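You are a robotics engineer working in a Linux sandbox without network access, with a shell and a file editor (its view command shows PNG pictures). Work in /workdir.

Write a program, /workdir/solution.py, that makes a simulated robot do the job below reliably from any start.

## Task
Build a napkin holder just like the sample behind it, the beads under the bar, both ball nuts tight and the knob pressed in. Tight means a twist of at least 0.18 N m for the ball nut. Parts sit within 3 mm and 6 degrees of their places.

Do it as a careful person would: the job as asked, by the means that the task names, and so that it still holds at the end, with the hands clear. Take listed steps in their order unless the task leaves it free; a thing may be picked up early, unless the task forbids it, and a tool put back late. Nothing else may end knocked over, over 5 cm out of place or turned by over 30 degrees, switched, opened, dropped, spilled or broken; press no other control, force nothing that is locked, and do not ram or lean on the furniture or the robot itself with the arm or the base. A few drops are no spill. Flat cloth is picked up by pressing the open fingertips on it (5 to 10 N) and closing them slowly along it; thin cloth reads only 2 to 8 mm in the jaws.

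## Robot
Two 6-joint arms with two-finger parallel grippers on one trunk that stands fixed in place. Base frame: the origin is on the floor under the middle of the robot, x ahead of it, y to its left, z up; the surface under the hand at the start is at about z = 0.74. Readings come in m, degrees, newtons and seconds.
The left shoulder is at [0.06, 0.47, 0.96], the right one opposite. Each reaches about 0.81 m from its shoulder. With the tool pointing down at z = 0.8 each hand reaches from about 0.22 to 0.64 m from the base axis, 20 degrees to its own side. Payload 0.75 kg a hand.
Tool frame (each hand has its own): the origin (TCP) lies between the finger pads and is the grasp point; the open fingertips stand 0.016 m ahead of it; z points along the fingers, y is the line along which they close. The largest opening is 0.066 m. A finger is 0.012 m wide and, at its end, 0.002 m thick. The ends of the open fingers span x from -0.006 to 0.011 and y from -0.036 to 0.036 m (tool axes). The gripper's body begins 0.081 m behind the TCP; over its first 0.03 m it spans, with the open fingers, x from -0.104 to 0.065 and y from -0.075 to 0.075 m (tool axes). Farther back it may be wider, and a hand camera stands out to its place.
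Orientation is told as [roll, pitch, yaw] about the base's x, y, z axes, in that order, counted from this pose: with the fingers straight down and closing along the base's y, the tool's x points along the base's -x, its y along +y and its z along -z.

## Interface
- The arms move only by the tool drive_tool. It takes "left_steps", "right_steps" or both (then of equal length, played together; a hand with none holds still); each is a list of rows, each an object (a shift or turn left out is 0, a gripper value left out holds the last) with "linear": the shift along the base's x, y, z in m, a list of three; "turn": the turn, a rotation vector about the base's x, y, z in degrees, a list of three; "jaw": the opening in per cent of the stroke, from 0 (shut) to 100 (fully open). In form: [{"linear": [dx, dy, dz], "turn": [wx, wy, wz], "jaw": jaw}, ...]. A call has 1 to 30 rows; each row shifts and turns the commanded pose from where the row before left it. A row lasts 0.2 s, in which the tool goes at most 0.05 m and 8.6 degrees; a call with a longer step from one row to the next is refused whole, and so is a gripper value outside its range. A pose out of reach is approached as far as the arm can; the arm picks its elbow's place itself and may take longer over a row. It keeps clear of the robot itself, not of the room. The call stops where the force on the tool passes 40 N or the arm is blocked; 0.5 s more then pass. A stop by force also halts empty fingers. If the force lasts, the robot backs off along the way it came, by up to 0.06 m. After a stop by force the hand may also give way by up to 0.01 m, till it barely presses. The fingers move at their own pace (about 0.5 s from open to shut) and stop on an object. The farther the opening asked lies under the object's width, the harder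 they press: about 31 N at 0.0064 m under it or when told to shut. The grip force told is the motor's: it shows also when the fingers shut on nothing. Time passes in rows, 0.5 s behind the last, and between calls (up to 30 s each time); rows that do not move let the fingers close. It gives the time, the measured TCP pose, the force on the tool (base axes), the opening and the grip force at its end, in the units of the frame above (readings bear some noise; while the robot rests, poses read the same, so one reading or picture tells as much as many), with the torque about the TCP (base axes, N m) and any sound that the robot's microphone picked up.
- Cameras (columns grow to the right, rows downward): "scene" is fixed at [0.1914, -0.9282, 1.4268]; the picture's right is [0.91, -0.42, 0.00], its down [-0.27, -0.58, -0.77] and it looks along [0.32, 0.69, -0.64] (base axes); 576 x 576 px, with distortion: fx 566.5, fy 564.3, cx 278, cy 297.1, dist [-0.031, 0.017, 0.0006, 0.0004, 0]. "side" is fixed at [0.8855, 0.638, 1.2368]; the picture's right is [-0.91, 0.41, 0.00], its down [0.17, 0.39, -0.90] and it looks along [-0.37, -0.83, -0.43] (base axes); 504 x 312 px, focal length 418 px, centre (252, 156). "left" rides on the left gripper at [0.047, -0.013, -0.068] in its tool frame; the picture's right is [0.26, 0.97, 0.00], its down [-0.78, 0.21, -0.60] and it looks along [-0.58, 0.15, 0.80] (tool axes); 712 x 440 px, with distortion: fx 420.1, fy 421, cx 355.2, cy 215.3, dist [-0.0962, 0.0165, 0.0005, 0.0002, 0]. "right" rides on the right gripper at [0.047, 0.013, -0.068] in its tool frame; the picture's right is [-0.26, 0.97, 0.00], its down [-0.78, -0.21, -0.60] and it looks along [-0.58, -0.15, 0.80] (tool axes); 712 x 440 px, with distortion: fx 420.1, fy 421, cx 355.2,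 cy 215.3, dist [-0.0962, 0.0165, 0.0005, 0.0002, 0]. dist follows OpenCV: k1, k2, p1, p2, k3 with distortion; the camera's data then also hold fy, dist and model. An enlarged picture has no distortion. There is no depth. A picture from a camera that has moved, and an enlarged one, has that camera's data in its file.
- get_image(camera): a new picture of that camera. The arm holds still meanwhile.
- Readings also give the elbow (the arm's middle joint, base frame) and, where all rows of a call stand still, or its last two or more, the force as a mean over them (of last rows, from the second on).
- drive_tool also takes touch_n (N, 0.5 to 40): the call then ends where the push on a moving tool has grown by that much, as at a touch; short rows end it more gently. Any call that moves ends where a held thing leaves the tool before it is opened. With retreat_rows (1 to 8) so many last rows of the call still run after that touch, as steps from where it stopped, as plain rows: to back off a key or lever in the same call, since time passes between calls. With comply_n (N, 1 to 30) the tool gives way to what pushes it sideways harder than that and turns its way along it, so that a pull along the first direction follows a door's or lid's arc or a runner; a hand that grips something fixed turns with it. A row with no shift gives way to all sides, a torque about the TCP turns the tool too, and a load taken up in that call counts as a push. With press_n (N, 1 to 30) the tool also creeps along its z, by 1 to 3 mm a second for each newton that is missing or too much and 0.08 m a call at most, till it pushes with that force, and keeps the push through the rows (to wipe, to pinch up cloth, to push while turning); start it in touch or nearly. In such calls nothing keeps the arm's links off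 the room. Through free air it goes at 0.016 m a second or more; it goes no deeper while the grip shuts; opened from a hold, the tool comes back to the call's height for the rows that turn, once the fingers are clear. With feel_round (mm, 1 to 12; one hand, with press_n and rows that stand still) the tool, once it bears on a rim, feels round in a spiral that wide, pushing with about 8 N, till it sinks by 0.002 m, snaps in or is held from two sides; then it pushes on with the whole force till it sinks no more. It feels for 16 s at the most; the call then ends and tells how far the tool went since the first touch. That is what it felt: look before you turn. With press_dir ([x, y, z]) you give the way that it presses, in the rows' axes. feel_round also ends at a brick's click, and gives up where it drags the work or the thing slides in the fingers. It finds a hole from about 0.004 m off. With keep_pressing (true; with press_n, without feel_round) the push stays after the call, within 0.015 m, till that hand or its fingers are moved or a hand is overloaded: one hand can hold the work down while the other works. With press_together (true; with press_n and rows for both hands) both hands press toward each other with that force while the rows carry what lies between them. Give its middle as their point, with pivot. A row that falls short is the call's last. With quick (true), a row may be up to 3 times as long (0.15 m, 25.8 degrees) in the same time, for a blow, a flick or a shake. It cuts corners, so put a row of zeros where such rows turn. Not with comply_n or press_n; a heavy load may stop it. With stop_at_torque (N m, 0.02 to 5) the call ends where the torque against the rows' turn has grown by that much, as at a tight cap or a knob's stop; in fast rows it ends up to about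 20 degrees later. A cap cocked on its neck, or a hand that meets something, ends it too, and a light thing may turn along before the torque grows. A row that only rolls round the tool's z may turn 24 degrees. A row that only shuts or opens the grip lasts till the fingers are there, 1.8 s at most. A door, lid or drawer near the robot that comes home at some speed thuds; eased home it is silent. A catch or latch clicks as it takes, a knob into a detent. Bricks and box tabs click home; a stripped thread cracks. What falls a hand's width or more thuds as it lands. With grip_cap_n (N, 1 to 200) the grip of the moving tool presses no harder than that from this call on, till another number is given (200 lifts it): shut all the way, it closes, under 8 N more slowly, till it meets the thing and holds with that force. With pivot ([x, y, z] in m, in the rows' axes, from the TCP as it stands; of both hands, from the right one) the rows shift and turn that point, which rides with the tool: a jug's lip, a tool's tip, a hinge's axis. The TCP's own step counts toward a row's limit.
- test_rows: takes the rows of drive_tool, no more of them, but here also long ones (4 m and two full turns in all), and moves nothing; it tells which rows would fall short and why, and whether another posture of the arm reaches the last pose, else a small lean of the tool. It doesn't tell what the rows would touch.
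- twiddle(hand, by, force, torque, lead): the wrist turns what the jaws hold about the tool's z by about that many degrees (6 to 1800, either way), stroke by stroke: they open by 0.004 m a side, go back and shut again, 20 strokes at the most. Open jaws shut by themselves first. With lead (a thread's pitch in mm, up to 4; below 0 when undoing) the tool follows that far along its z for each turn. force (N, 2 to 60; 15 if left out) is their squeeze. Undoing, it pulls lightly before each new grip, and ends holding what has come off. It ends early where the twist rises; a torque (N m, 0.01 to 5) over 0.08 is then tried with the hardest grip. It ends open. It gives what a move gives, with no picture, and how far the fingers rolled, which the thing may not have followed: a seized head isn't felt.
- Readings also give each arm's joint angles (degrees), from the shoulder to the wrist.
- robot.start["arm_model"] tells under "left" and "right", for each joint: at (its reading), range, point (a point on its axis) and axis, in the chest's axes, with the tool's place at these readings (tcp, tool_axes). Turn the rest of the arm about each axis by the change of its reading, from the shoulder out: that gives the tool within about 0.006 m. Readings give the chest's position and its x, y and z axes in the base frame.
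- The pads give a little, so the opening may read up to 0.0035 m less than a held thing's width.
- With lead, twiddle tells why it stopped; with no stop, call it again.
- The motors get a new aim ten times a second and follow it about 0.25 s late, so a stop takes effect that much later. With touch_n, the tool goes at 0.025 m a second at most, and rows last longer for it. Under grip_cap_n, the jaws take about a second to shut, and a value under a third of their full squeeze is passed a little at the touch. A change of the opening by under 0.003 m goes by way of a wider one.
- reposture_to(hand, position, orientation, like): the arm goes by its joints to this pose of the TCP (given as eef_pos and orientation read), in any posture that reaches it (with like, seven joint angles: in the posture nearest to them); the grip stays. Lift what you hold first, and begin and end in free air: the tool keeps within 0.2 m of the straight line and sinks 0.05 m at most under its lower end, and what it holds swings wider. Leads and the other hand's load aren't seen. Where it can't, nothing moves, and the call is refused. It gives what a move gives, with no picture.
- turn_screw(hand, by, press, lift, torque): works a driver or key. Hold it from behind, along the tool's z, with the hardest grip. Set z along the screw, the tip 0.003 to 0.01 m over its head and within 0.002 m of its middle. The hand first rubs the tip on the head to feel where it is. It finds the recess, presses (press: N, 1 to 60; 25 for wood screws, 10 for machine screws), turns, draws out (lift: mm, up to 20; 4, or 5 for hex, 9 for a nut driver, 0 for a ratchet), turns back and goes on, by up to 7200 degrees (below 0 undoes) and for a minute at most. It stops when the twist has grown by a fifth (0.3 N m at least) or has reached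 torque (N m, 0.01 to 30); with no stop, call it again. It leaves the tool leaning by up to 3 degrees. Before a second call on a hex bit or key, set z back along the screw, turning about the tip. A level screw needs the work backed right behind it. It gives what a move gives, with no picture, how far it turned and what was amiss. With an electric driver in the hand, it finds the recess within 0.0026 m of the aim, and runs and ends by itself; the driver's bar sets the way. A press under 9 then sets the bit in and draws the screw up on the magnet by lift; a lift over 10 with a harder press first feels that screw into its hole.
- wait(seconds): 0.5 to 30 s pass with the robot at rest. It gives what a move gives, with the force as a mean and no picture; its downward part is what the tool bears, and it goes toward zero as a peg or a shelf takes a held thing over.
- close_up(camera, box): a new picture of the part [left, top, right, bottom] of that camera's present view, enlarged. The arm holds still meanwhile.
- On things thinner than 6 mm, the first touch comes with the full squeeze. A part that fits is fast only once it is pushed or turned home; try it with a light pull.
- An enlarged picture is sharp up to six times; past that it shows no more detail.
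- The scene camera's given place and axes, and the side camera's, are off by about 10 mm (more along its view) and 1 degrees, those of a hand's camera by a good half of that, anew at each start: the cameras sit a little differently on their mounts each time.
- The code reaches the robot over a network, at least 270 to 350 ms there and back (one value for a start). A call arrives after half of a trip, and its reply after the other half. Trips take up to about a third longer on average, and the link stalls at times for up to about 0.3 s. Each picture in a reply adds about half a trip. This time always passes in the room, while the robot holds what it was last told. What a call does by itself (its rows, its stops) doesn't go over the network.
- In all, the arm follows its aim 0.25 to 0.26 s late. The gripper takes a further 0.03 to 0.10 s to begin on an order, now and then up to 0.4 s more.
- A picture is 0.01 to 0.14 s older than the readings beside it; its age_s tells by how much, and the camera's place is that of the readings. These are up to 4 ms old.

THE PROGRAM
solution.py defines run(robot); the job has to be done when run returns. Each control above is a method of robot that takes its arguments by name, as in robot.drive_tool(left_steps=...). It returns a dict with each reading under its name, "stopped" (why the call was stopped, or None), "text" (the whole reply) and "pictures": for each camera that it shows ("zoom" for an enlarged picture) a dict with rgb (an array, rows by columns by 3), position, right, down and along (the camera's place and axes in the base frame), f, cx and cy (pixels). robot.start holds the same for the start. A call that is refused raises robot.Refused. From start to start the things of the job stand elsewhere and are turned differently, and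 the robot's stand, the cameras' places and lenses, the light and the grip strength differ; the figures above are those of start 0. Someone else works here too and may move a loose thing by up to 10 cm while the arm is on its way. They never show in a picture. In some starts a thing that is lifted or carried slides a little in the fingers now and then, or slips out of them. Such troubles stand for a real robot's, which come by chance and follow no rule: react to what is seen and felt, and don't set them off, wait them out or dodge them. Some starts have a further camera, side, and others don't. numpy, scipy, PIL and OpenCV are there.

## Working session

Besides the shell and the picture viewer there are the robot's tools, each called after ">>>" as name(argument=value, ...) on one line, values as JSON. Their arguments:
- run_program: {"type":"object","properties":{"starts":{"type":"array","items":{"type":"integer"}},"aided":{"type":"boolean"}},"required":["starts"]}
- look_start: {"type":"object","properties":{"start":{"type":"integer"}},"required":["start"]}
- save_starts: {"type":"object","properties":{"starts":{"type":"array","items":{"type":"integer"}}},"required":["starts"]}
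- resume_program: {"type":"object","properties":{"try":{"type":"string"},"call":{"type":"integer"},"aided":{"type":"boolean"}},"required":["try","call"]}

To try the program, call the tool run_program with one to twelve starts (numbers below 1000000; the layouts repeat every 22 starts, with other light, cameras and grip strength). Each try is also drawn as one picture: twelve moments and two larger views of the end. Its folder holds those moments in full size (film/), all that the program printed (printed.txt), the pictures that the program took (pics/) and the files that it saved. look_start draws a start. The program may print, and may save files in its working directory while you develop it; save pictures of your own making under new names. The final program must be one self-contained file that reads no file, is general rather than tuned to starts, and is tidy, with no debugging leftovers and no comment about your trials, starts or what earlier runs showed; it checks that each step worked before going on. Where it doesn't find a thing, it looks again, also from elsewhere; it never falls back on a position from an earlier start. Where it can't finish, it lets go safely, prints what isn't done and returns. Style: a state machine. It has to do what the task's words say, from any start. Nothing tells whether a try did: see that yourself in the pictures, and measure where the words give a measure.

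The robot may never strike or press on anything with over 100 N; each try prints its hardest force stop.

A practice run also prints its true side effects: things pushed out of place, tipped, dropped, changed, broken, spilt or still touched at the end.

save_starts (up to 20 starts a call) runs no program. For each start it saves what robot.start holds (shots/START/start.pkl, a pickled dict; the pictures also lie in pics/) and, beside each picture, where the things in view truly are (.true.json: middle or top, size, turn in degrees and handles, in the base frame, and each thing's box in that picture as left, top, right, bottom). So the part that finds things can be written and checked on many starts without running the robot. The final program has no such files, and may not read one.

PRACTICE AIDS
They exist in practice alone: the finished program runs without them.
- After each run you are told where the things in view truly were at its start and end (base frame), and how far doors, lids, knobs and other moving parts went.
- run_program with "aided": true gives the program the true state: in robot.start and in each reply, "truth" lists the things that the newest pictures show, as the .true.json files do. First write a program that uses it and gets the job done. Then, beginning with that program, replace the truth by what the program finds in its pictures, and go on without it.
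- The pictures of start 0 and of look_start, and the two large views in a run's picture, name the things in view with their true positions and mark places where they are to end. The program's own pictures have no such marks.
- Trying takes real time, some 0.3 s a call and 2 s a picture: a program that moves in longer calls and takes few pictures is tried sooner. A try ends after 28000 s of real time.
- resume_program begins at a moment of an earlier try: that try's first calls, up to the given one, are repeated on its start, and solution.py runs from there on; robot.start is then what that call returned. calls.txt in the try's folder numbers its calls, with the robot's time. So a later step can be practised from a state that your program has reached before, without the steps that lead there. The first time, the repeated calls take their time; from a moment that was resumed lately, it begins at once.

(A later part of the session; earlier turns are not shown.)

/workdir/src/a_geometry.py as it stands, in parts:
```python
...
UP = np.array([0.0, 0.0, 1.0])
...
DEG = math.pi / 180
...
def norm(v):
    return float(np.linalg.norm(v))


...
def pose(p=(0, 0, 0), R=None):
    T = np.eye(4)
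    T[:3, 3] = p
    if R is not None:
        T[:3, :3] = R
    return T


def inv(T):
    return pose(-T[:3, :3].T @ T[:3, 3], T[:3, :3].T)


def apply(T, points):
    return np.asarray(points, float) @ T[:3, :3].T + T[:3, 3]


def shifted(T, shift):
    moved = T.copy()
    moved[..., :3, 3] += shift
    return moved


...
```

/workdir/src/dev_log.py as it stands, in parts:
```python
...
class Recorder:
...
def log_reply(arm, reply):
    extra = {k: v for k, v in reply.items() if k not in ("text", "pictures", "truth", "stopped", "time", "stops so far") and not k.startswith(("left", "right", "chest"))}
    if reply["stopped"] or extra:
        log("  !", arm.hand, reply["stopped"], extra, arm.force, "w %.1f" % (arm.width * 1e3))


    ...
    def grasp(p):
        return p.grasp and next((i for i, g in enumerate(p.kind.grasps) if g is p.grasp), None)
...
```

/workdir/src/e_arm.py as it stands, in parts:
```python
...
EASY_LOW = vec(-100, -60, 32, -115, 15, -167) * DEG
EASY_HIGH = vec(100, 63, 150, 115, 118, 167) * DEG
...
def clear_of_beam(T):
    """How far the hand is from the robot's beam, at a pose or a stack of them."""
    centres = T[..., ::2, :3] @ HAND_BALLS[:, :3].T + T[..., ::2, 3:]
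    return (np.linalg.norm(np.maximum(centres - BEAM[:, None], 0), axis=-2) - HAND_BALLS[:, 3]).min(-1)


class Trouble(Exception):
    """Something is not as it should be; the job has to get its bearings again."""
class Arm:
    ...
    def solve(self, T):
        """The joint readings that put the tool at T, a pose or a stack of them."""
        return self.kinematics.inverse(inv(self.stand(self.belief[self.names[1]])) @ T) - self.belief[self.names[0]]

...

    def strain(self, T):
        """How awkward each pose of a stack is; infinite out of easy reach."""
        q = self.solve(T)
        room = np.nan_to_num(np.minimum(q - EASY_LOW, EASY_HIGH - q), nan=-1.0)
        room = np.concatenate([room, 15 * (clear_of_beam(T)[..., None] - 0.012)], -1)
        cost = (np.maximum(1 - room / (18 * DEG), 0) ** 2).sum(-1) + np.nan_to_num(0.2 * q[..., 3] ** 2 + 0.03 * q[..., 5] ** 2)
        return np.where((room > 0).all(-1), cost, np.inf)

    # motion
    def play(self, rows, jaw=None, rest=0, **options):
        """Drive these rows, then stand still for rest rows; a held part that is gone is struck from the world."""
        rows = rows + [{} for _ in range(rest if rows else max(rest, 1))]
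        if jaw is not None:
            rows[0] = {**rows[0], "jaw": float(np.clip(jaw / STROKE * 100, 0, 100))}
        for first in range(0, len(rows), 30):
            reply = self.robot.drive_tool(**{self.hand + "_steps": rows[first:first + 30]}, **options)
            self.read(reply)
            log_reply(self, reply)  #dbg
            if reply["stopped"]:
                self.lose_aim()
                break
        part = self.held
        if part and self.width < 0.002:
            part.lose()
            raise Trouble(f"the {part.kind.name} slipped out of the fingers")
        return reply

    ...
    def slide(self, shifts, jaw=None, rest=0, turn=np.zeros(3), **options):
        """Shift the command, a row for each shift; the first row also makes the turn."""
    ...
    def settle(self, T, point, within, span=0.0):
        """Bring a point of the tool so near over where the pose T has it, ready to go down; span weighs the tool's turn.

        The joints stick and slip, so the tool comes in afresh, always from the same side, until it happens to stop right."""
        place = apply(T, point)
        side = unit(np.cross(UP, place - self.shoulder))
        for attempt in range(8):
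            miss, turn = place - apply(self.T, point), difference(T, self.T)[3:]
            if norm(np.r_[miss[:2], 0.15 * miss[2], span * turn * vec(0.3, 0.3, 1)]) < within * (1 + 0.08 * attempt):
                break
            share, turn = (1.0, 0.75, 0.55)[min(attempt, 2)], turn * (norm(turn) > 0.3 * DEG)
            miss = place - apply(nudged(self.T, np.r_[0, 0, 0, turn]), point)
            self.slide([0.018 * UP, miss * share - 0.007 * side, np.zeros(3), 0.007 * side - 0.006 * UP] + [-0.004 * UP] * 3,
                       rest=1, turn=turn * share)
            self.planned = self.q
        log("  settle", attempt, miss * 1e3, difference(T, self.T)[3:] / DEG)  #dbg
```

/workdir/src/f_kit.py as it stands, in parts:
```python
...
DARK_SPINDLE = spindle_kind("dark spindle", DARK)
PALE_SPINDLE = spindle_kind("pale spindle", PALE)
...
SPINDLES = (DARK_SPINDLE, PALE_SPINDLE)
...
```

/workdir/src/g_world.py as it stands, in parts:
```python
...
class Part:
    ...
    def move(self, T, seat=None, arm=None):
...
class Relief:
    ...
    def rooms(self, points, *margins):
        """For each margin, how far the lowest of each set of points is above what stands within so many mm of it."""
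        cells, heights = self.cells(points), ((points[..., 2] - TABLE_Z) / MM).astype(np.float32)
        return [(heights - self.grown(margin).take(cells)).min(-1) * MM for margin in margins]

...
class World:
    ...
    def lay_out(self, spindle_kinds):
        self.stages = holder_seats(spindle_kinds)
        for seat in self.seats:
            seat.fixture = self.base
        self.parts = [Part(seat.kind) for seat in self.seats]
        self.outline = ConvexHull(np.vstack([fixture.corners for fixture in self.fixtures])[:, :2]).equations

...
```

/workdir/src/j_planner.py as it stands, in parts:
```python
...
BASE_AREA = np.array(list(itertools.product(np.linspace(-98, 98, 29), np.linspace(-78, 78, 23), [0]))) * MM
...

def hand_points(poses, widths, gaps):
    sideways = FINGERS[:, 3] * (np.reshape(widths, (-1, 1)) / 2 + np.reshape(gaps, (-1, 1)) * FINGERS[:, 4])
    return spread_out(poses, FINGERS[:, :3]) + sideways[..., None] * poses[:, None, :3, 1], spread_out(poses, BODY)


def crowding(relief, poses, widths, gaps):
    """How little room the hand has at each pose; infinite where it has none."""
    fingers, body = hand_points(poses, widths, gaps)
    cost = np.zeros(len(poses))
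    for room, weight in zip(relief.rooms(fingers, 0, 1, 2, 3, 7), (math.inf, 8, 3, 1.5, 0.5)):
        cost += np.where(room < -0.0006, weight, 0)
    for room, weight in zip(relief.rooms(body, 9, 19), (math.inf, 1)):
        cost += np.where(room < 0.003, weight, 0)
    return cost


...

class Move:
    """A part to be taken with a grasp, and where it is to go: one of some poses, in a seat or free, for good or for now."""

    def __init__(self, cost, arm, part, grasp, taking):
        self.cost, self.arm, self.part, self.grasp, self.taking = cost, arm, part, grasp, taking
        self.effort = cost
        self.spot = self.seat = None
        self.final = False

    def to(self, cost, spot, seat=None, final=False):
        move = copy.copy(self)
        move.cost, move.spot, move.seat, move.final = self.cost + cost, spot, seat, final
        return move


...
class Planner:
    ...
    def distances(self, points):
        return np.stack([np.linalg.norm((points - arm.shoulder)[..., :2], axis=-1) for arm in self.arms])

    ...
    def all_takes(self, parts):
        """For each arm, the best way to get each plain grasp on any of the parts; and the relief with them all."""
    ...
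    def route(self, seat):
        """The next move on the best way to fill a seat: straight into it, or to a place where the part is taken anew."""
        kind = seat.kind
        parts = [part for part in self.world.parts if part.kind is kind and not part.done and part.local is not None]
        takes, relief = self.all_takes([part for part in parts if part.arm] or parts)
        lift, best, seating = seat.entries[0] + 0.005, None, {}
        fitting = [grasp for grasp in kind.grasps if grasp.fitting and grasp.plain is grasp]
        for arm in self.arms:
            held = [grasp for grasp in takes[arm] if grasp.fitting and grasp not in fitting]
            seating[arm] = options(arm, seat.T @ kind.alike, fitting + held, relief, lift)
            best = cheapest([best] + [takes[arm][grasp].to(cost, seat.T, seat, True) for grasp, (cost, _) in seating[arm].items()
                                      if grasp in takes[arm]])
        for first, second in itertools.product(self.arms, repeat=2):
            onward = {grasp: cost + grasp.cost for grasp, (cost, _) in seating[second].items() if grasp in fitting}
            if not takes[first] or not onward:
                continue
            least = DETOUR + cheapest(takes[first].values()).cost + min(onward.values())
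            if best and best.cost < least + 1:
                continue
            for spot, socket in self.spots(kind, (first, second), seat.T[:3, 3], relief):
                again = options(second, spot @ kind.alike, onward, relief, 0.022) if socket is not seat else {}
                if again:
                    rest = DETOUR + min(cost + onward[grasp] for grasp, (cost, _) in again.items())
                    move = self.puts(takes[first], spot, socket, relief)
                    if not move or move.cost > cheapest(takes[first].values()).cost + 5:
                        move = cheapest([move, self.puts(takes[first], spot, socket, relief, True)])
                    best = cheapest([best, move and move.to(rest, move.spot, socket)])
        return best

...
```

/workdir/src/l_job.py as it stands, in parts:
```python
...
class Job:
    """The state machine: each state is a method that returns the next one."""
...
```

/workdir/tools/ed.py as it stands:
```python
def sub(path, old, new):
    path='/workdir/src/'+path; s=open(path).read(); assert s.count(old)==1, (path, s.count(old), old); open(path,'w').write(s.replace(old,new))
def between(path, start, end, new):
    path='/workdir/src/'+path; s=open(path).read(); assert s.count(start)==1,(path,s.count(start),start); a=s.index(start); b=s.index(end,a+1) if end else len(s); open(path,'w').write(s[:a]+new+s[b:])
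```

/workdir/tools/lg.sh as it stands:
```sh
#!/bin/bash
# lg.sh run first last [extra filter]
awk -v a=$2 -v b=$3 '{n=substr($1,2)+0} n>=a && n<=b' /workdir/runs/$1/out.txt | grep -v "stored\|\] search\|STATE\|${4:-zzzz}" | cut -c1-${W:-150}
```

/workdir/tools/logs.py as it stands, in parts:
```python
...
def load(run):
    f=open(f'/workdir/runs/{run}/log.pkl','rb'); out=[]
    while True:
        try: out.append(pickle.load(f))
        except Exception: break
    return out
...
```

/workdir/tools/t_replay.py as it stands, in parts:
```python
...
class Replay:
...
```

```bash
cd /workdir; python3 tools/t_calls.py 019_start6 163 169 | cut -c1-200; python3 tools/t_calls.py 019_start18 550 553 | cut -c1-170;  python3 tools/t_calls.py 019_start20 380 388 | cut -c1-170; W=130 tools/lg.sh 019_start16 530 560 "settle\|\] go\|sink" | head -14; python3 tools/t_z.py 019_start16 200 1 3 541 549 606 2>&1 | tail -1
```

```text
164 l 7 cmd [ 25.1   3.  -12.1] [-1.   0.3 15.4] got [27.1 -6.7  0.6] q [ 51.1  32.1  93.5 -40.   44.   87.9] F [-1.9 -0.2 14.1] w22.2 t327.2 
165 l 8 cmd [ -6.5   5.4 -13.2] [0.7 1.6 0.6] got [ 0.   3.5 -0.2] q [ 50.8  31.7  94.  -39.5  43.8  87.9] F [-1.5 -0.4 23. ] w22.2 t329.7 
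166 l 8 cmd [ -4.6   1.8 -10. ] [0.8 0.9 0.1] got [-1.  -0.3 -0.5] q [ 51.   31.7  94.1 -39.9  43.9  88.2] F [-1.7  0.6 29. ] w22.3 t332.1 
167 l 8 cmd [-2.9  1.5 -7.2] [0.5 0.8 0.1] got [-1.7 -1.  -0.5] q [ 51.1  31.7  94.2 -39.5  43.7  87.9] F [-4.7  3.1 34.8] w22.3 t334.6 
168 l 8 cmd [-2.   2.1 -6.8] [0.6 0.6 0.2] got [2.  2.7 1. ] q [ 50.9  31.8  93.9 -39.7  44.5  87.6] F [-1.1  0.8  5.1] w22.1 t337.1 stopped in row 8 (left hand): the force on the tool passed its limi
169 l 8 cmd [-3.   0.6 -7.3] [0.1 0.6 0.1] got [-2.  -2.7  0.5] q [ 51.1  31.6  94.2 -39.6  44.   87.7] F [ 0.2 -1.   4.4] w22.0 t339.4 
550 l 6 cmd [ -0.3  -0.1 -13.9] [0. 0. 0.] got [ -0.4   0.2 -13.2] q [69.2 48.  58.1 -5.3 50.3 -1.3] F [ 0.  -2.7  2.1] w14.1 t1081.6 
551 l 2 cmd [-0. -0. -1.] [0. 0. 0.] got [ 0.   0.2 -1.1] q [69.2 48.1 58.3 -5.3 50.  -1.3] F [ 1.  -2.5  2.7] w14.2 t1083.0 
552 l 1 cmd [0. 0. 0.] [0 0 0] got [ 0.   4.2 -5.2] q [69.1 48.3 58.7 -5.2 50.5 -1.2] F [-3.   6.   0.4] w25.1 t1085.1 
553 l 2 cmd [ 1.6 -2.2 39.3] [-1.4 -0.7  0.1] got [ 0.1  0.4 19. ] q [69.1 47.  57.4 -5.2 53.3 -1.2] F [ 0.4 -2.   1. ] w23.8 t1086.7 stopped in row 2 (left hand): the he
380 r 1 cmd [0. 0. 0.] [0 0 0] got [ 0.2  0.2 -0.1] q [52.5 47.9 66.2  1.9 54.5 -7.1] F [ 0.4 -0.3  5.7] w11.5 t716.0 
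381 r 7 cmd [-0.   0.1 24. ] [0. 0. 0.] got [-3.6 -5.7  5.2] q [52.5 47.2 66.2  1.7 56.9 -7. ] F [ 2.8  2.3 -2.9] w11.4 t718.2 
382 r 14 cmd [ 150.2 -122.8   12.7] [ -0.   -0.1 -22.9] got [ 150.  -113.8   30.3] q [34.5 50.4 54.1  0.7 64.  -1.8] F [-1.7 -1.9  0.4] w11.4 t722.0 
384 r 11 cmd [-146.6 -110.7  202.5] [-8.2 13.1 -6. ] got [-142.1 -107.5  196.2] q [33.4 15.4 75.3  0.5 93.8  2.9] F [5.2 3.2 1.4] w11.4 t725.7 
386 r 9 cmd [  24.2  103.6 -202.7] [ 2.7 -2.7  6.2] got [  25.6   96.8 -184.7] q [40.9 35.8 78.4  1.1 64.9  4.6] F [-1.4 -2.3  9.6] w6.6 t728.9 
388 r 9 cmd [ -22.3 -102.2  200.5] [-2.4  2.3 -5.5] got [-26.5 -97.8 180.1] q [33.4 15.4 76.2  0.5 93.3  2.8] F [-0.3  1.4 -2.4] w6.7 t732.1 
[531] down [-0.06 -0.59  0.13 -0.11  0.02 -0.06] [ 0.4 -0.1  2.7]
[532] grip 21.5 33.1 [-0.82 -0.1  -0.1  -0.03  0.17 -0.21] [-0.8 -0.7  2.9]
[535] look right
[535] hold rail [(0.83, 171)] [ 0.15 -0.04  0.86  0.67 -0.07  0.16]
[537] look right
[537] hold rail [(0.85, 171)] [ 0.02 -0.02  0.01  0.39  0.02  0.03]
[543] look right
[543] hold rail [(0.84, 171)] [ 0.01 -0.01 -0.    0.2   0.   -0.01]
[549] look right
[549] hold rail [(0.84, 171)] [-0.01 -0.01 -0.01  0.23  0.01  0.  ]
[559] look right
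[559] hold rail [(0.83, 170)] [-0.03 -0.02  0.06  0.14 -0.04 -0.02]
```

```bash
cd /workdir; grep "^\[385\] go" runs/019_start20/out.txt; n=$(grep -n "MOVE collar" runs/019_start16/out.txt | head -1 | cut -d: -f1); tail -n +$n runs/019_start16/out.txt | grep -v "settle\|\] go\|STATE\|stored\|  !\|hold\|confirm" | cut -c1-125 | head -60; sed -n '/^def contour/,/^def /p' src/b_vision.py
```

```text
[385] go right [ 0.44 -0.14  0.82] room 22 1 1
[705] MOVE collar right 0.0/0.5 True [ 0.3  -0.17  0.74] [ 0.48 -0.24  0.84]
[708] look right
[708] refind collar 0.94 0.94/105 [-0.67  0.67 -0.33  0.39 -0.4   0.01]
[710] down [-0.22 -0.43  0.61  0.02  0.17 -0.46] [1.3 0.8 2.1]
[711] grip 14.3 32.7 [-0.41 -0.55  0.25  0.    0.05 -0.62] [0.9 1.3 6.4]
[714] look right
[716] look right
[717] sink [ 0.18  1.27 -2.76] [ 0.8 -0.1  2. ] 0.0
[718] sink [-0.63  0.87 -5.16] [1.8 0.6 1.9] 2.5
[720] in [-0.2   0.82 -0.53 -0.13 -0.11 -0.1 ] [ 0.8 -0.9  7. ]
[723] look right
[723] inspect collar 0.77 0.77/106 [-0.16  0.06  0.8  -0.05 -0.6  -0.  ]
[723] CHECK collar 0.8
[723] MOVE collar right 0.8/1.3 True [0.4  0.   0.74] [ 0.44 -0.09  0.84]
[726] look right
[726] refind collar 0.94 0.94/116 [-1.19  1.63 -0.4  -0.15 -0.68 -0.02]
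[731] down [-0.34 -0.18  0.44 -0.04 -0.03 -0.21] [-1.1 -3.2  1.3]
[732] grip 14.1 32.7 [-0.19  0.46  0.45  0.23 -0.11 -0.44] [-0.6 -1.6  1.3]
[735] look right
[737] look right
[742] sink [ 0.33  0.18 -1.92] [ 0.5 -0.2  3.9] 0.0
[743] sink [ 1.12  1.01 -1.5 ] [ 0.  -0.1  6.3] 2.5
[747] look right
[748] sink [-0.9  -0.55 -2.17] [-0.3 -0.1  4.9] 0.0
[749] sink [-0.44  0.04 -2.35] [0.4 0.  6. ] 2.5
[750] sink [-0.52 -0.05 -2.68] [ 2.1 -0.2  8.9] 5.0
[754] look right
[758] sink [ 0.61 -0.19 -1.97] [ 0.2 -0.5  4.7] 0.0
[759] sink [ 1.09  0.1  -1.8 ] [ 0.2 -1.   7.4] 2.5
[763] look right
[765] sink [-0.86  0.85 -1.92] [ 0.3 -0.7  3.8] 0.0
[766] sink [-0.23  1.6  -2.6 ] [0.9 1.6 5.5] 2.5
[767] sink [-0.27  1.56 -2.61] [1.6 1.5 7.6] 5.0
[771] look right
[775] sink [-0.86 -1.39 -2.28] [0.8 0.4 1.4] 0.0
[776] sink [-1.6  -3.09 -4.96] [0.9 0.3 1.1] 2.5
[777] in [-2.16 -1.11  0.7  -0.28 -0.05 -0.09] [1.6 0.5 1.5]
[780] look right
[780] inspect collar 0.68 0.71/100 [-0.7  -0.12 -4.04  1.34 -0.    0.  ]
[780] CHECK collar -4.0
[780] MOVE ball nut right 0.1/0.1 True [ 0.33 -0.35  0.77] [ 0.48 -0.24  0.85]
[783] look right
[783] refind ball nut 1.00 1.00/61 [ 0.56  0.03  0.03 -0.01 -0.    0.03]
[791] down [ 2.64  1.31 -0.83 -0.24 -0.28 -0.21] [ 0.6 -0.1  1.4]
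[792] grip 23.8 32.6 [ 2.8   1.51 -1.1  -0.11 -0.44 -0.21] [ 1.2 -0.1  4.3]
[795] look right
[797] look right
[801] sink [ 0.4  -0.15 -3.01] [ 1.  -0.7  1.1] 0.0
[802] sink [ 0.33 -0.6  -4.88] [ 2.9 -1.1  1.6] 2.5
[806] on [ 0.91 -0.62  6.68] [-0.5 -1.4 11.6]
[807] turned [-1.94 -3.65  4.37] [-3.4 -3.1  8.5]
[810] look right
[810] inspect ball nut 0.67 0.82/58 [-0.72 -3.24  7.07  2.3  -0.51 -0.  ]
[815] look right
[815] inspect ball nut 0.72 0.84/54 [-1.86 -2.11  7.48  1.5  -1.33 -0.  ]
[820] look right
[820] inspect ball nut 0.75 0.87/56 [-1.65 -2.38  6.24  1.73 -1.31 -0.01]
[825] look right
[825] inspect ball nut 0.49 0.53/52 [ 0.26 -1.49  9.53  1.05  0.22  0.  ]
[825] TROUBLE the ball nut is not on its rod
def contour(view, members, T, others=(), spacing=4.0, whole=False):
    """The visible contour of members (shape, pose within T): points in T's axes, pixel normals, darker sides, owners."""
    to_camera = inv(view.T) @ T
    eye = inv(to_camera)[:3, 3]
    rows = []
    for owner, (shape, M) in enumerate(members):
        P, N, sign = shape.outline(apply(inv(M), eye))
        rows.append(np.c_[apply(M, P), N @ M[:3, :3].T, sign, np.full(len(P), owner)])
    rows = np.vstack(rows)
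    local = apply(to_camera, rows[:, :3])
    pixels = view.pixels(local)
    keep = (local[:, 2] > 0.02) & (whole or view.shows(pixels))
    rows, local, pixels = rows[keep], local[keep], pixels[keep]
    normals = unit((rows[:, 3:6] @ to_camera[:3, :3].T)[:, :2])
    cell = np.c_[pixels // spacing, np.arctan2(normals[:, 1], normals[:, 0]) // 0.8] @ vec(1e6, 1e2, 1)
    keep = np.sort(np.unique(cell, return_index=True)[1])
    rows, normals = rows[keep], normals[keep]
    hidden = np.zeros(len(rows), bool)
    for shape, M in members:
        hidden |= shape.hides(apply(inv(M), eye), apply(inv(M), rows[:, :3]), -0.0003)
    for shape, M, margin in others:
        back = inv(M) @ T
        hidden |= shape.hides(apply(back, eye), apply(back, rows[:, :3]), margin)
    return rows[~hidden, :3], normals[~hidden], rows[~hidden, 6], rows[~hidden, 7].astype(int)


def edge_candidates(view, pixels, normals, signs, reach):
```

```bash
cd /workdir; for s in 13 16; do n=$(grep -n "MOVE knob" runs/019_start$s/out.txt | head -1 | cut -d: -f1); tail -n +$n runs/019_start$s/out.txt | grep -v "settle\|\] go\|STATE\|stored\|confirm\|look\|search" | sed "s/'stopped in.*//" | cut -c1-135 | head -19; done
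```

```text
[1147] MOVE knob right 0.0/0.0 True [ 0.39 -0.35  0.76] [ 0.38 -0.12  0.78]
[1150] refind knob 0.77 0.79/77 [-3.44 -0.93 -0.11  0.9   2.06  0.05]
[1150]   other 0.92 0.77 0.77/72 [-3.13 -1.03  0.01 -0.18  0.01 -0.48]
[1153] down [ 0.2   0.55  0.57  0.08  0.04 -0.41] [ 0.7 -0.8  1.2]
[1154] grip 20.3 28.0 [-0.22  0.28  0.22  0.15 -0.2  -0.45] [ 1.6 -0.3  5.4]
[1157] hold knob [(0.73, 59), (0.79, 59)] [-1.71 -0.54  0.17  0.69 -7.42  0.04]
[1159] hold knob [(0.81, 57)] [-0.13 -0.01  0.14  0.17 -0.58  0.02]
[1160] sink [-0.12 -0.14 -1.7 ] [0.8 0.4 4.3] 0.0
[1161] sink [-1.28  0.02 -2.64] [1.9 2.2 1.8] 2.5
[1162] sink [-2.81 -1.45 -7.61] [1.8 0.7 1.6] 5.0
[1162] in [-2.81 -1.45  0.39  0.07 -0.1   0.  ] [1.8 0.7 1.6]
[1162] before [ 383.62 -116.97  812.46]
[1163]   ! right None {'heard': 'snap'} [ 4.9  4.7 15.3] w 20.3
[1163] push 28 [ 385.09 -116.27  810.68] [ 4.9  4.7 15.3]
[1164] eased [ 384.24 -117.02  810.78] [-1.3 -0.3 -0.6]
[1167] inspect knob 0.78 0.80/57 [-0.04 -0.6  -4.24  1.24  0.01 -0.  ]
[1167] CHECK knob -4.2
[1465] MOVE knob right 0.1/0.2 True [ 0.33 -0.42  0.76] [ 0.47 -0.13  0.78]
[1468] refind knob 0.77 0.82/74 [-5.54  1.7  -0.14  1.    2.08  0.04]
[1468]   other 0.92 0.74 0.74/67 [-5.14  1.49 -0.09 -0.    0.14 -0.41]
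[1471] down [ 0.31  0.21  0.31 -0.02  0.18  0.19] [0.4 0.5 1.7]
[1472] grip 20.2 32.8 [ 0.64  0.61 -0.4   0.11  0.01  0.04] [ 2.1 -0.1  6.5]
[1475] hold knob [(0.79, 58), (0.78, 56)] [-0.66 -0.06  0.61  0.37 -3.4   0.02]
[1477] hold knob [(0.8, 56), (0.82, 58)] [ 0.09 -0.11  0.08  0.16  0.15  0.  ]
[1482] sink [0.47 0.17 1.57] [1.7 0.7 0.2] 0.0
[1483] sink [ 1.37  0.98 -1.27] [2.  1.2 5.6] 0.0
[1484] sink [ 1.44  0.82 -0.79] [-0.6 -3.1  7.4] 2.5
[1488] hold knob [(0.8, 52), (0.79, 54)] [-0.21 -0.24  0.21  0.71 -0.66  0.04]
[1494] sink [-0.45  0.23 -0.82] [1.4 0.7 3.7] 0.0
[1495] sink [-0.47  0.23 -1.2 ] [2.1 1.  6.4] 2.5
[1499] hold knob [(0.85, 54)] [-0.34 -0.34  0.25  0.95 -1.65  0.08]
[1502] sink [-0.73 -0.43 -1.43] [ 0.7 -1.   2.8] 0.0
[1503] sink [-1.89 -1.35 -2.1 ] [-4.3 -5.4  5.7] 2.5
[1504] sink [-1.76 -1.29 -2.77] [-0.5 -1.5  7.1] 5.0
[1508] hold knob [(0.82, 52)] [ 0.24 -0.46  0.05  0.48 -1.37  0.02]
[1509] sink [-0.64  1.03 -1.91] [0.8 0.8 4.2] 0.0
```

```bash
cd /workdir; python3 tools/t_z.py 019_start13 80 2 4 1150 1157 1159 1167 2>&1 | tail -1; cp view/out.png view/a.png; python3 tools/t_z.py 019_start16 80 2 4 1468 1477 2>&1 | tail -1; python3 -c "
import cv2,numpy as np
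a=cv2.imread('view/a.png');b=cv2.imread('view/out.png'); cv2.imwrite('view/out.png',np.vstack([a,b]))"
```

```text
(no output)
```

View /workdir/view/out.png

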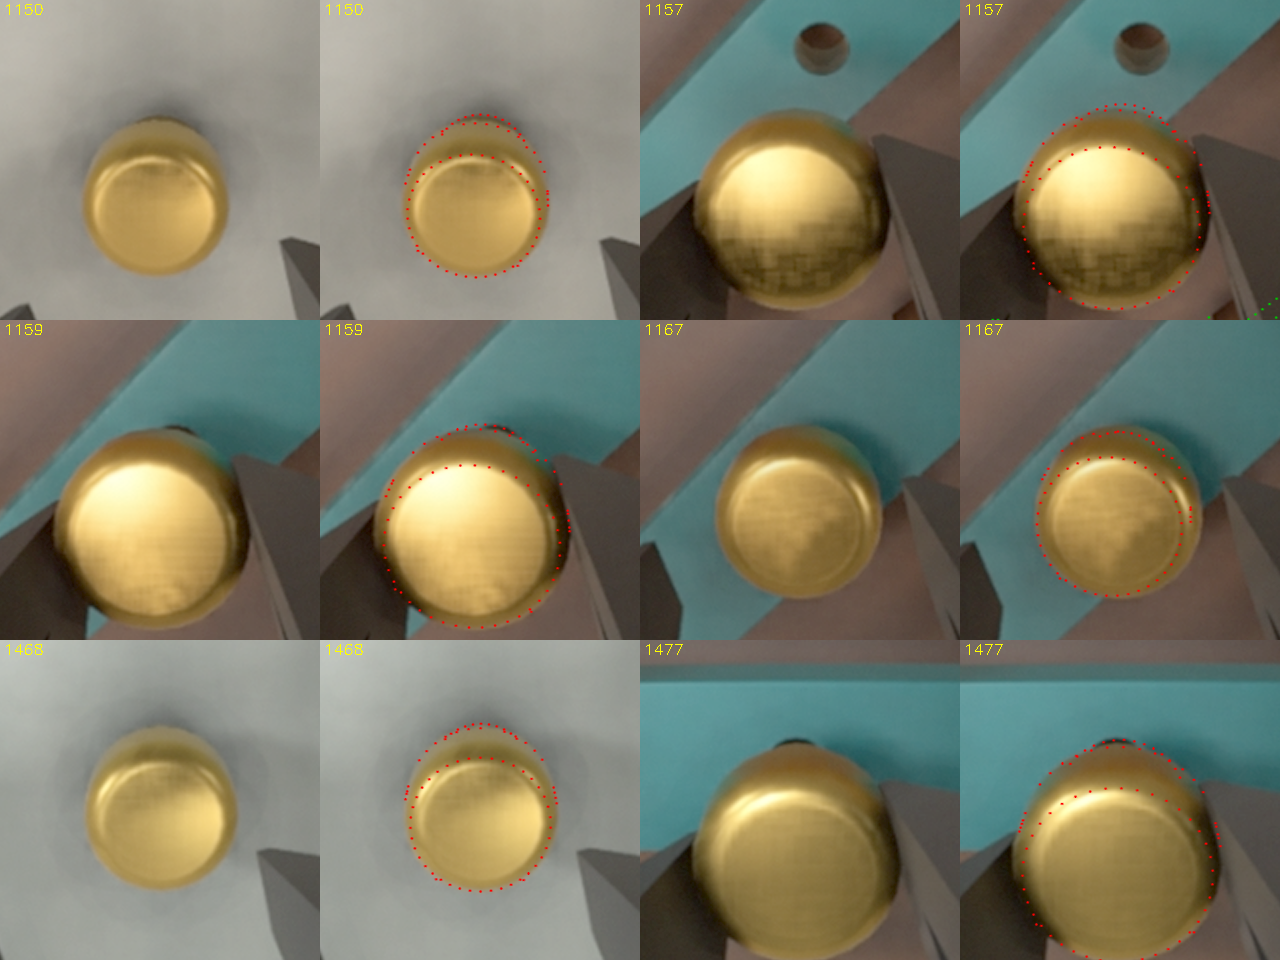

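```bash
cd /workdir/tools; cat t_mock.py | head -120
```

```text
# runs the job on a perfect robot without pictures: finds slips of the pen, unreachable poses and missing routes
from t_plan import *
import types,io
from lib import _LOG
class Mock:
    class Refused(Exception): pass
    def __init__(s,start):
        s.start=start; start=dict(start); start.update({h+k:np.zeros(3) for h in('left','right') for k in('_force','_moment')}); s.last=dict(start); s.t=0; s.count=0; s.job=None; s.cmd={}; s.w={'left':.066,'right':.066}
    def note(s,*a): pass
    def drive_tool(s,left_steps=None,right_steps=None,**kw):
        h='left' if left_steps else 'right'; rows=left_steps or right_steps; arm=s.job.arms[h=='right']; K=arm.kinematics
        assert 1<=len(rows)<=30
        T=s.cmd.setdefault(h,s.cmd0[h])
        for r in rows:
            st=np.r_[r.get('linear',[0,0,0]),np.array(r.get('turn',[0,0,0]))*DEG]
            assert norm(st[:3])<=.05 and (norm(st[3:])<=8.6*DEG or (norm(st[:3])==0 and norm(st[3:])<=24*DEG)),st
            T=nudged(T,st)
            if np.isnan(K.inverse(T)).any(): print('OUT OF REACH',s.count)
            if 'jaw' in r:
                w=r['jaw']/100*.066
                if w==0: w=s.object(arm)
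                s.w[h]=w
        s.cmd[h]=T; aim=K.inverse(T); q=aim+arm.sag(aim); q=aim+arm.sag(q)
        s.t+=len(rows)*.2+.9; s.count+=1; _LOG['t']=s.t
        Tq=K.forward(q); a=np.zeros(7); a[[0,1,3,4,5,6]]=q/DEG*K.signs
        s.last.update({h+'_joint angles':a,h+'_eef_pos':Tq[:3,3],h+'_orientation':Rotation.from_matrix(Tq[:3,:3]@TOOL_DOWN).as_euler('xyz',degrees=True),h+'_gripper_width':s.w[h],'stopped':None,'time':s.t})
        return {k:v for k,v in s.last.items() if k.startswith(('left','right','stopped','time'))}
    def object(s,arm):
        import inspect
        names=[f.function for f in inspect.stack(0)]
        return .005 if 'pull' in names else 0 if 'poke' in names else (arm.held.grasp.width if arm.held else s.job.move.grasp.width)-.0015
def mock(s,verbose=False):
    rb=Mock(Replay(f'014_start{s}').start); job=Job(rb); rb.job=job; W=job.world; B=job.belief; E=job.eyes
    rb.cmd0={a.hand:a.kinematics.forward(a.aim) for a in job.arms}
    B.mean,B.covariance,B.slots,parts=pickle.load(open(f'/workdir/exp/world{s}.pkl','rb'))
    W.lay_out([DARK_SPINDLE,PALE_SPINDLE,PALE_SPINDLE,DARK_SPINDLE]*2)
    for p,(T,i) in zip(W.parts,parts): p.move(T,None if i is None else W.stores[i])
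    def look(arm): rb.t+=.8; return types.SimpleNamespace(marks=W.fixtures,missed=[])
    def refind(v,p,r):
        if p.seat: p.move(pose(p.seat.T[:3,3],p.T[:3,:3]),p.seat)
        return True
    E.look=look; E.refind=refind; E.check_hold=lambda v,a:True; E.find_parts=lambda *a:None; E.scene_views=lambda *a:None
    def inspect_(v,seat,least=0): seat.part.move(pose(seat.T[:3,3],seat.part.T[:3,:3]),seat); return True
    E.inspect=inspect_; E.confirm=lambda *a:True; E.align=lambda *a:None
    job.hands.stroke=lambda arm,seat:True; job.hands.push=lambda *a:None
    _LOG['file']=f=io.StringIO(); _LOG['robot']=rb
    globals()['note_state']=lambda job,state:log('STATE',state.__name__)
    import lib; lib.note_state=globals()['note_state']
    t=time.time()
    try: job.run(job.calibrate)
    finally:
        txt=f.getvalue(); open(f'/tmp/mock{s}.txt','w').write(txt)
    print(s,'time %.0f calls %d cpu %.0f'%(rb.t,rb.count,time.time()-t),'moves',txt.count('MOVE'),'pulls',txt.count('PULLS'),[l for l in txt.split('\n') if 'NO ROUTE' in l or 'TROUBLE' in l])
    return job
if __name__=='__main__':
    for s in map(int,sys.argv[1:]): mock(s)
```

```bash
cd /workdir/tools; ls ../runs/013_start0 ../runs/013_start5 | head -20; ls ../exp/world*; sed -n 1,30p t_plan.py; cat > t_nr.py <<'E'
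from t_plan import *
for s in (3,12,14,17,19,15):
    rb=Replay(f'014_start{s}'); job=Job(rb); W=job.world; B=job.belief
    B.mean,B.covariance,B.slots,parts=pickle.load(open(f'/workdir/exp/world{s}.pkl','rb'))
    W.lay_out([DARK_SPINDLE,PALE_SPINDLE,PALE_SPINDLE,DARK_SPINDLE]*2)
    for p,(T,i) in zip(W.parts,parts): p.move(T,None if i is None else W.stores[i])
    for p in W.parts:
        if p.local is None: print(s,p.kind.name,'unseen'); continue
        takes,_=job.planner.all_takes([p]); n=[len(takes[a]) for a in job.arms]
        if sum(n)<3 and p.kind not in SPINDLES:
            f=min(W.fixtures,key=lambda f:norm((f.T-p.T)[:2,3]))
            print(s,p.kind.name,n,'at',p.T[:3,3]*1e3,'up',p.T[2,:3],'dist',job.planner.distances(p.T[:3,3]),f.name,apply(inv(f.T),p.T[:3,3])*1e3,'axis',(inv(f.T)@p.T)[:3,2 if p.kind.round else 0], 'sh',[apply(inv(f.T),a.shoulder)[:2] for a in job.arms])
E
python3 t_nr.py 2>&1 | tail -30
```

```text
../runs/013_start0:
calls.txt
film
film.png
log.pkl
out.txt
pics
printed.txt
solution.py

../runs/013_start5:
calls.txt
film
film.png
log.pkl
out.txt
pics
printed.txt
solution.py
../exp/world11.pkl
../exp/world12.pkl
../exp/world13.pkl
../exp/world14.pkl
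../exp/world15.pkl
../exp/world16.pkl
../exp/world17.pkl
../exp/world18.pkl
../exp/world19.pkl
../exp/world20.pkl
../exp/world21.pkl
../exp/world3.pkl
from t_replay import *
import pickle
def cached(s):
    rb=Replay(f'014_start{s}'); B=Belief(); arms=[Arm(rb,B,h) for h in('left','right')]; W=World(B); E=Eyes(rb,B,W)
    B.mean,B.covariance,B.slots,parts=pickle.load(open(f'/workdir/exp/world{s}.pkl','rb'))
    W.lay_out([DARK_SPINDLE,PALE_SPINDLE,PALE_SPINDLE,DARK_SPINDLE]*2)
    for p,(T,i) in zip(W.parts,parts): p.move(T,None if i is None else W.stores[i])
    return W,B,arms
def tilt(T): return math.degrees(math.acos(min(1,-T[2,2])))
if __name__=='__main__':
  for s in map(int,sys.argv[1:]):
    W,B,arms=cached(s); P=Planner(W,arms); t=time.time()
    u=P.unhandiness(W.base.T[None])[0]; pulls=P.pulls(); old=W.base.T
    if pulls: T=pulls[-1][1]; B.mean[B.slots['base']]=T[0,3],T[1,3],yaw_of(T)
    print('\n==',s,'unhandy %.1f -> %.1f'%(u,P.unhandiness(W.base.T[None])[0]),''.join(str(r) for r,_ in pulls),difference(W.base.T,old)*U6,'rods',P.distances(apply(W.base.T,RODS)).ravel(),'%.1fs'%(time.time()-t))
    n=0
    for stage in W.stages:
        out=[]
        for seat in sorted(stage,key=lambda seat:-norm(seat.T[:3,3]-W.rack.T[:3,3])):
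            for k in range(3):
                if seat.part: seat.done=True; out.append('parked'); break
                m=P.route(seat)
                if not m: out.append('NONE'); break
                out.append('%s%.0f/%.0f(t%.0f)%s'%(m.arm.hand[0].upper(),m.effort,m.cost,tilt(m.taking),'' if m.final else '>'+('sock' if m.seat else '%.2f,%.2f,%.0f'%(*m.spot[:2,3],math.degrees(math.acos(min(1,abs(m.spot[2,2]))))))))
                n+=1
                m.part.move(m.seat.T if m.seat else Relief(W.things(m.part)).lay(m.part.kind,m.spot),m.seat)
                if m.final: seat.done=True; break
        print('  ',stage[0].kind.name,*out)
    print('   moves',n,'%.1fs'%(time.time()-t))
3 rail [0, 0] at [ 322.85 -380.37  745.77] up [ 0. -0.  1.] dist [0.89 0.28] tray [-161.41   31.44  -10.23] axis [0. 1. 0.] sh [array([-0.55,  0.83]), array([-0.41, -0.1 ])]
3 collar [0, 0] at [549.59 -15.87 747.99] up [-0.  1. -0.] dist [0.69 0.67] base [ 56.11 112.72 -12.01] axis [ 0.04 -1.   -0.  ] sh [array([-0.44,  0.6 ]), array([-0.43, -0.34])]
12 name plate [0, 0] at [679.04 202.31 773.8 ] up [0. 0. 1.] dist [0.67 0.91] rack [110.    0.   17.8] axis [0. 1. 0.] sh [array([-0.52,  0.25]), array([-0.49, -0.69])]
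12 collar [0, 0] at [571.95 -36.52 744.01] up [0. 0. 1.] dist [0.72 0.67] base [  31.12 -112.37  -15.99] axis [-0. -0.  1.] sh [array([0.44, 0.48]), array([-0.49,  0.31])]
14 collar [0, 0] at [569.45  49.78 747.96] up [0. 1. 0.] dist [0.66 0.73] rack [ 154.01 -108.65   -8.04] axis [ 1.   -0.04  0.  ] sh [array([-0.39,  0.27]), array([-0.31, -0.67])]
17 collar [0, 0] at [598.15 119.51 747.96] up [0. 1. 0.] dist [0.64 0.8 ] rack [153.71 -47.05  -8.04] axis [1.   0.04 0.  ] sh [array([-0.37,  0.33]), array([-0.41, -0.61])]
19 collar [0, 0] at [604.8  216.26 744.05] up [-0. -0.  1.] dist [0.6  0.88] rack [121.95 123.64 -11.95] axis [0. 0. 1.] sh [array([-0.42,  0.37]), array([-0.42, -0.57])]
```

```bash
cd /workdir; W=150 tools/lg.sh 019_start11 25 100 "settle\|\] go\|look\|hold" | head -24; grep -B4 "TROUBLE.*slipped" runs/019_start11/out.txt | cut -c1-130; grep -c "PULLS" runs/019_start*/out.txt | tr '\n' ' '
```

```text
[33] confirm base 0.93/362 [-0.1   1.26 -2.28  0.1   0.02  0.07]
[33] confirm rack 0.89/339 [ 2.51 -2.17  3.83  0.28  0.45  0.09]
[33] confirm tray 0.96/246 [ 0.73  0.55 -0.61 -0.05  0.    0.05]
[33] PULLS [0, 0, 0, 0, 0, 0, 0, 0, 0, 0] [-101.31  -59.53    0.      0.      0.    -26.24]
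[35] refind rail 0.97 0.97/165 [-0.75 -0.41  0.41  0.01 -0.4  -0.08]
[35]   other 1.00 0.97 0.98/164 [-0.88 -0.64  0.9  -0.1  -0.12 -0.09]
[40] down [ 0.36  1.36  0.64  0.47 -0.32 -0.36] [ 0.3 -0.6  1.8]
[41] grip 21.6 22.9 [-0.38  1.83  0.07  0.57 -0.31 -0.27] [0.2 1.2 2.2]
[46] down [ 0.25 -0.21  0.73  0.06  0.04 -0.1 ] [-0.4 -1.   4.1]
[48] PULLS [0, 0, 0, 0, 0, 0, 0, 0, 0, 0] [-105.46  -62.63    0.      0.      0.    -24.94]
[51] refind collar 0.89 0.90/109 [-1.45 -0.84 -0.22 -0.06 -0.03 -0.01]
[55] down [-0.83  0.49 -0.61  0.04  0.14 -0.12] [ 0.3 -0.3  1.8]
[56] grip 14.9 23.3 [-0.83  0.47 -0.78  0.04  0.14 -0.02] [-0.3 -0.8  2.7]
[61] down [-1.26 -1.15  0.11 -0.12 -0.03 -0.64] [ 1.5 -0.3  2. ]
[63] PULLS [0, 0, 0, 0, 0, 0, 0, 0, 0, 0] [-105.46  -62.63    0.      0.      0.    -24.94]
[68] down [-1.24 -0.61 -0.06  0.11  0.5  -0.05] [-0.3 -0.2  0.9]
[73] base [48.53 33.33  0.    0.    0.   11.45]
[73] PULLS [0, 0, 0, 0, 0] [-60.22 -18.36   0.     0.     0.   -11.52]
[81] down [-0.8   1.27 -0.3   0.28  0.17  0.05] [ 0.6 -0.1  1.4]
[87] base [ 1.82  1.39  0.    0.    0.   -0.85]
[87] MOVE bead left 0.1/4.8 False [0.38 0.24 0.76] [0.33 0.03 0.75]
[90] refind bead 0.86 0.88/114 [-2.75  0.26 -0.36 -1.57 -1.01 -0.01]
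[95] down [ 0.73 -0.16  0.36 -0.19 -0.15 -0.38] [ 0.7 -0.4  1.6]
[96] grip 17.1 23.0 [ 0.84 -0.23  0.29 -0.24 -0.19 -0.32] [ 0.6 -1.3  5.2]
[541] grip 11.6 22.9 [-0.62  1.47 -1.61  0.22  0.28  0.02] [-2.8  1.8  3.3]
[542] STATE carry t=1125 cpu=33
[542] go left [ 0.5  -0.1   0.83] room 31 6 5
[543]   ! left stopped in row 12 (left hand): the held thing left the tool; the commanded pose is now the measured one {'heard': '
[543] TROUBLE the pale spindle slipped out of the fingers
--
[669] grip 21.8 22.5 [ 1.28  1.13 -0.81 -0.07 -0.14 -0.08] [0.6 0.4 0.2]
[670] STATE carry t=1364 cpu=38
[670] go right [ 0.34 -0.09  0.87] room 15 5 1
[671]   ! right stopped in row 7 (right hand): the held thing left the tool; the commanded pose is now the measured one {'stopped 
[671] TROUBLE the rail slipped out of the fingers
runs/019_start1/out.txt:0 runs/019_start11/out.txt:4 runs/019_start13/out.txt:3 runs/019_start16/out.txt:2 runs/019_start18/out.txt:0 runs/019_start20/out.txt:0 runs/019_start21/out.txt:0 runs/019_start6/out.txt:9 
```

```bash
cd /workdir; git status >/dev/null 2>&1 || (git init -q . && printf 'runs\nshots\nview\nstart0\n*.pkl\n*.npy\n__pycache__\nlooks\n' > .gitignore); git add -A src tools exp/*.py >/dev/null 2>&1; git -c user.name=me -c user.email=me@x commit -qm "before round 023" ; cd tools; cat > e1.py <<'E'
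from ed import *
# ---- arm
sub('e_arm.py','''            log_reply(self, reply)  #dbg
            if reply["stopped"]:''','''            if "out of reach" in reply["text"]:
                reply = {**reply, "stopped": reply["stopped"] or f"the {self.hand} hand cannot get there"}
            log_reply(self, reply)  #dbg
            if reply["stopped"]:''')
sub('e_arm.py','''            self.slide([0.018 * UP, miss * share - 0.007 * side, np.zeros(3), 0.007 * side - 0.006 * UP] + [-0.004 * UP] * 3,
                       rest=1, turn=turn * share)
            self.planned = self.q
''','''            shifts = [0.018 * UP, miss * share - 0.007 * side, np.zeros(3), 0.007 * side - 0.006 * UP] + [-0.004 * UP] * 3
            stop = self.slide(shifts, rest=1, turn=turn * share)["stopped"]
            if stop or self.force[2] > 14:
                raise Trouble(stop or f"the {self.hand} hand ran into something")
            self.planned = self.q
''')
sub('e_arm.py','''    def strain(self, T):
        """How awkward each pose of a stack is; infinite out of easy reach."""
        q = self.solve(T)
        room = np.nan_to_num(np.minimum(q - EASY_LOW, EASY_HIGH - q), nan=-1.0)
        room = np.concatenate([room, 15 * (clear_of_beam(T)[..., None] - 0.012)], -1)
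        cost = (np.maximum(1 - room / (18 * DEG), 0) ** 2).sum(-1) + np.nan_to_num(0.2 * q[..., 3] ** 2 + 0.03 * q[..., 5] ** 2)
        return np.where((room > 0).all(-1), cost, np.inf)
''','''    def strain(self, T, slack=0.0):
        """How awkward each pose of a stack is; infinite where it is out of easy reach by more than the slack."""
        q = self.solve(T)
        room = np.nan_to_num(np.minimum(q - EASY_LOW, EASY_HIGH - q), nan=-1.0)
        room = np.concatenate([room, 15 * (clear_of_beam(T)[..., None] - 0.012)], -1)
        cost = (np.maximum(1 - room / (18 * DEG), 0) ** 2).sum(-1) + np.nan_to_num(0.2 * q[..., 3] ** 2 + 0.03 * q[..., 5] ** 2)
        return np.where((room > -slack).all(-1), cost + 5 * (room < 0).any(-1), np.inf)

    def outlook(self, T, points):
        """For each pose of a stack, the share of the points that the camera has in view over the fingers."""
        cameras = T @ self.mount
        seen = (points - cameras[:, None, :3, 3]) @ cameras[:, :3, :3]
        x, y = (seen[..., i] / np.maximum(seen[..., 2], 1e-3) for i in (0, 1))
        return ((np.abs(x) < 0.8) & (y > -0.5) & (y < -0.2)).mean(1)
''')
# ---- planner
between('j_planner.py','def crowding(','class Move','''def crowding(relief, poses, widths, gaps, tight=False):
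    """How little room the hand has at each pose; infinite where it has none, unless it may be a tight fit."""
    fingers, body = hand_points(poses, widths, gaps)
    cost = np.zeros(len(poses))
    for room, weight in zip(relief.rooms(fingers, 0, 1, 2, 3, 7), (20, 8, 3, 1.5, 0.5)):
        cost += np.where(room < -0.0006, weight, 0)
        cost += np.where(room < (-0.0018 if tight else -0.0006), math.inf if weight == 20 else 0, 0)
    for room, weight in zip(relief.rooms(body, 6 if tight else 9, 19), (math.inf, 1)):
        cost += np.where(room < 0.003, weight, 0)
    return cost


def options(arm, poses, grasps, relief, lift, like=None, marks=None, tight=False):
    """For each grasp that the arm can make on a part at one of these poses, and lift from there: its cost and the tool's pose.

    Poses turned like a given one are preferred, and those from which the camera sees the marks."""
    grasps = list(grasps)
    if not grasps:
        return {}
    tools = poses[None] @ np.array([grasp.T for grasp in grasps])[:, None]
    cost = np.where(tools[..., 2, 2] < -0.3, 1 + tools[..., 2, 2], np.inf)
    for height in (0, lift + 0.018):
        live = np.isfinite(cost)
        cost[live] += arm.strain(shifted(tools[live], UP * height), 4 * DEG * tight)
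    if like is not None:
        cost += 3 - (tools[..., :3, :3] * like[:3, :3]).sum((-1, -2))
    live = np.isfinite(cost)
    if marks is not None:
        cost[live] += 8 * np.maximum(0.2 - arm.outlook(shifted(tools[live], UP * lift), marks), 0)
    widths, gaps = np.array([(grasp.width, grasp.gap) for grasp in grasps])[np.nonzero(live)[0]].T
    cost[live] += crowding(relief, tools[live], widths, gaps, tight)
    return {grasp: (cost[i, j], tools[i, j]) for i, (grasp, j) in enumerate(zip(grasps, cost.argmin(1))) if np.isfinite(cost[i, j])}


''')
sub('j_planner.py','''            seating[arm] = options(arm, seat.T @ kind.alike, fitting + held, relief, lift)
''','''            seating[arm] = options(arm, seat.T @ kind.alike, fitting + held, relief, lift, marks=marks_of(seat))
''')
sub('j_planner.py','''def hand_points(''','''def marks_of(seat):
    """Points on the seat's fixture that a hand's camera had better see."""
    return apply(seat.fixture.T, BASE_AREA[::17]) if seat else None


def hand_points(''')
sub('j_planner.py','''        parts = [part for part in self.world.parts if part.kind is kind and not part.done and part.local is not None]
        takes, relief = self.all_takes([part for part in parts if part.arm] or parts)
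''','''        parts = [part for part in self.world.parts if part.kind is kind and not part.done and part.local is not None]
        takes, relief = self.all_takes([part for part in parts if part.arm] or
                                       [part for part in parts if norm((part.T - seat.T)[:2, 3]) < 0.012] or parts)
''')
E
python3 e1.py; grep -n "def relax\|def roll\|def bear" ../src/e_arm.py; sed -n '/^def locate/,/^def /p' ../src/b_vision.py | head -70
```

```text
151:    def roll(self, angle, rate, **options):
157:    def bear(self, force, **options):
163:    def relax(self, depth):
def locate(view, members, T, covariance, others=(), wide=True):
    """The pose near T that best explains the picture."""
    guesses = [T] + (search(view, members, T, covariance, others) if wide else [])
    fits = [refine(view, members, guess, T, covariance, others, (7, 4), 6.0) for guess in guesses]
    return refine(view, members, max(fits, key=lambda fit: fit.merit).T, T, covariance, others, (3, 3), 3.0)


def spread(shift, turn, about=None, T=None):bash: git: command not found
bash: git: command not found
```

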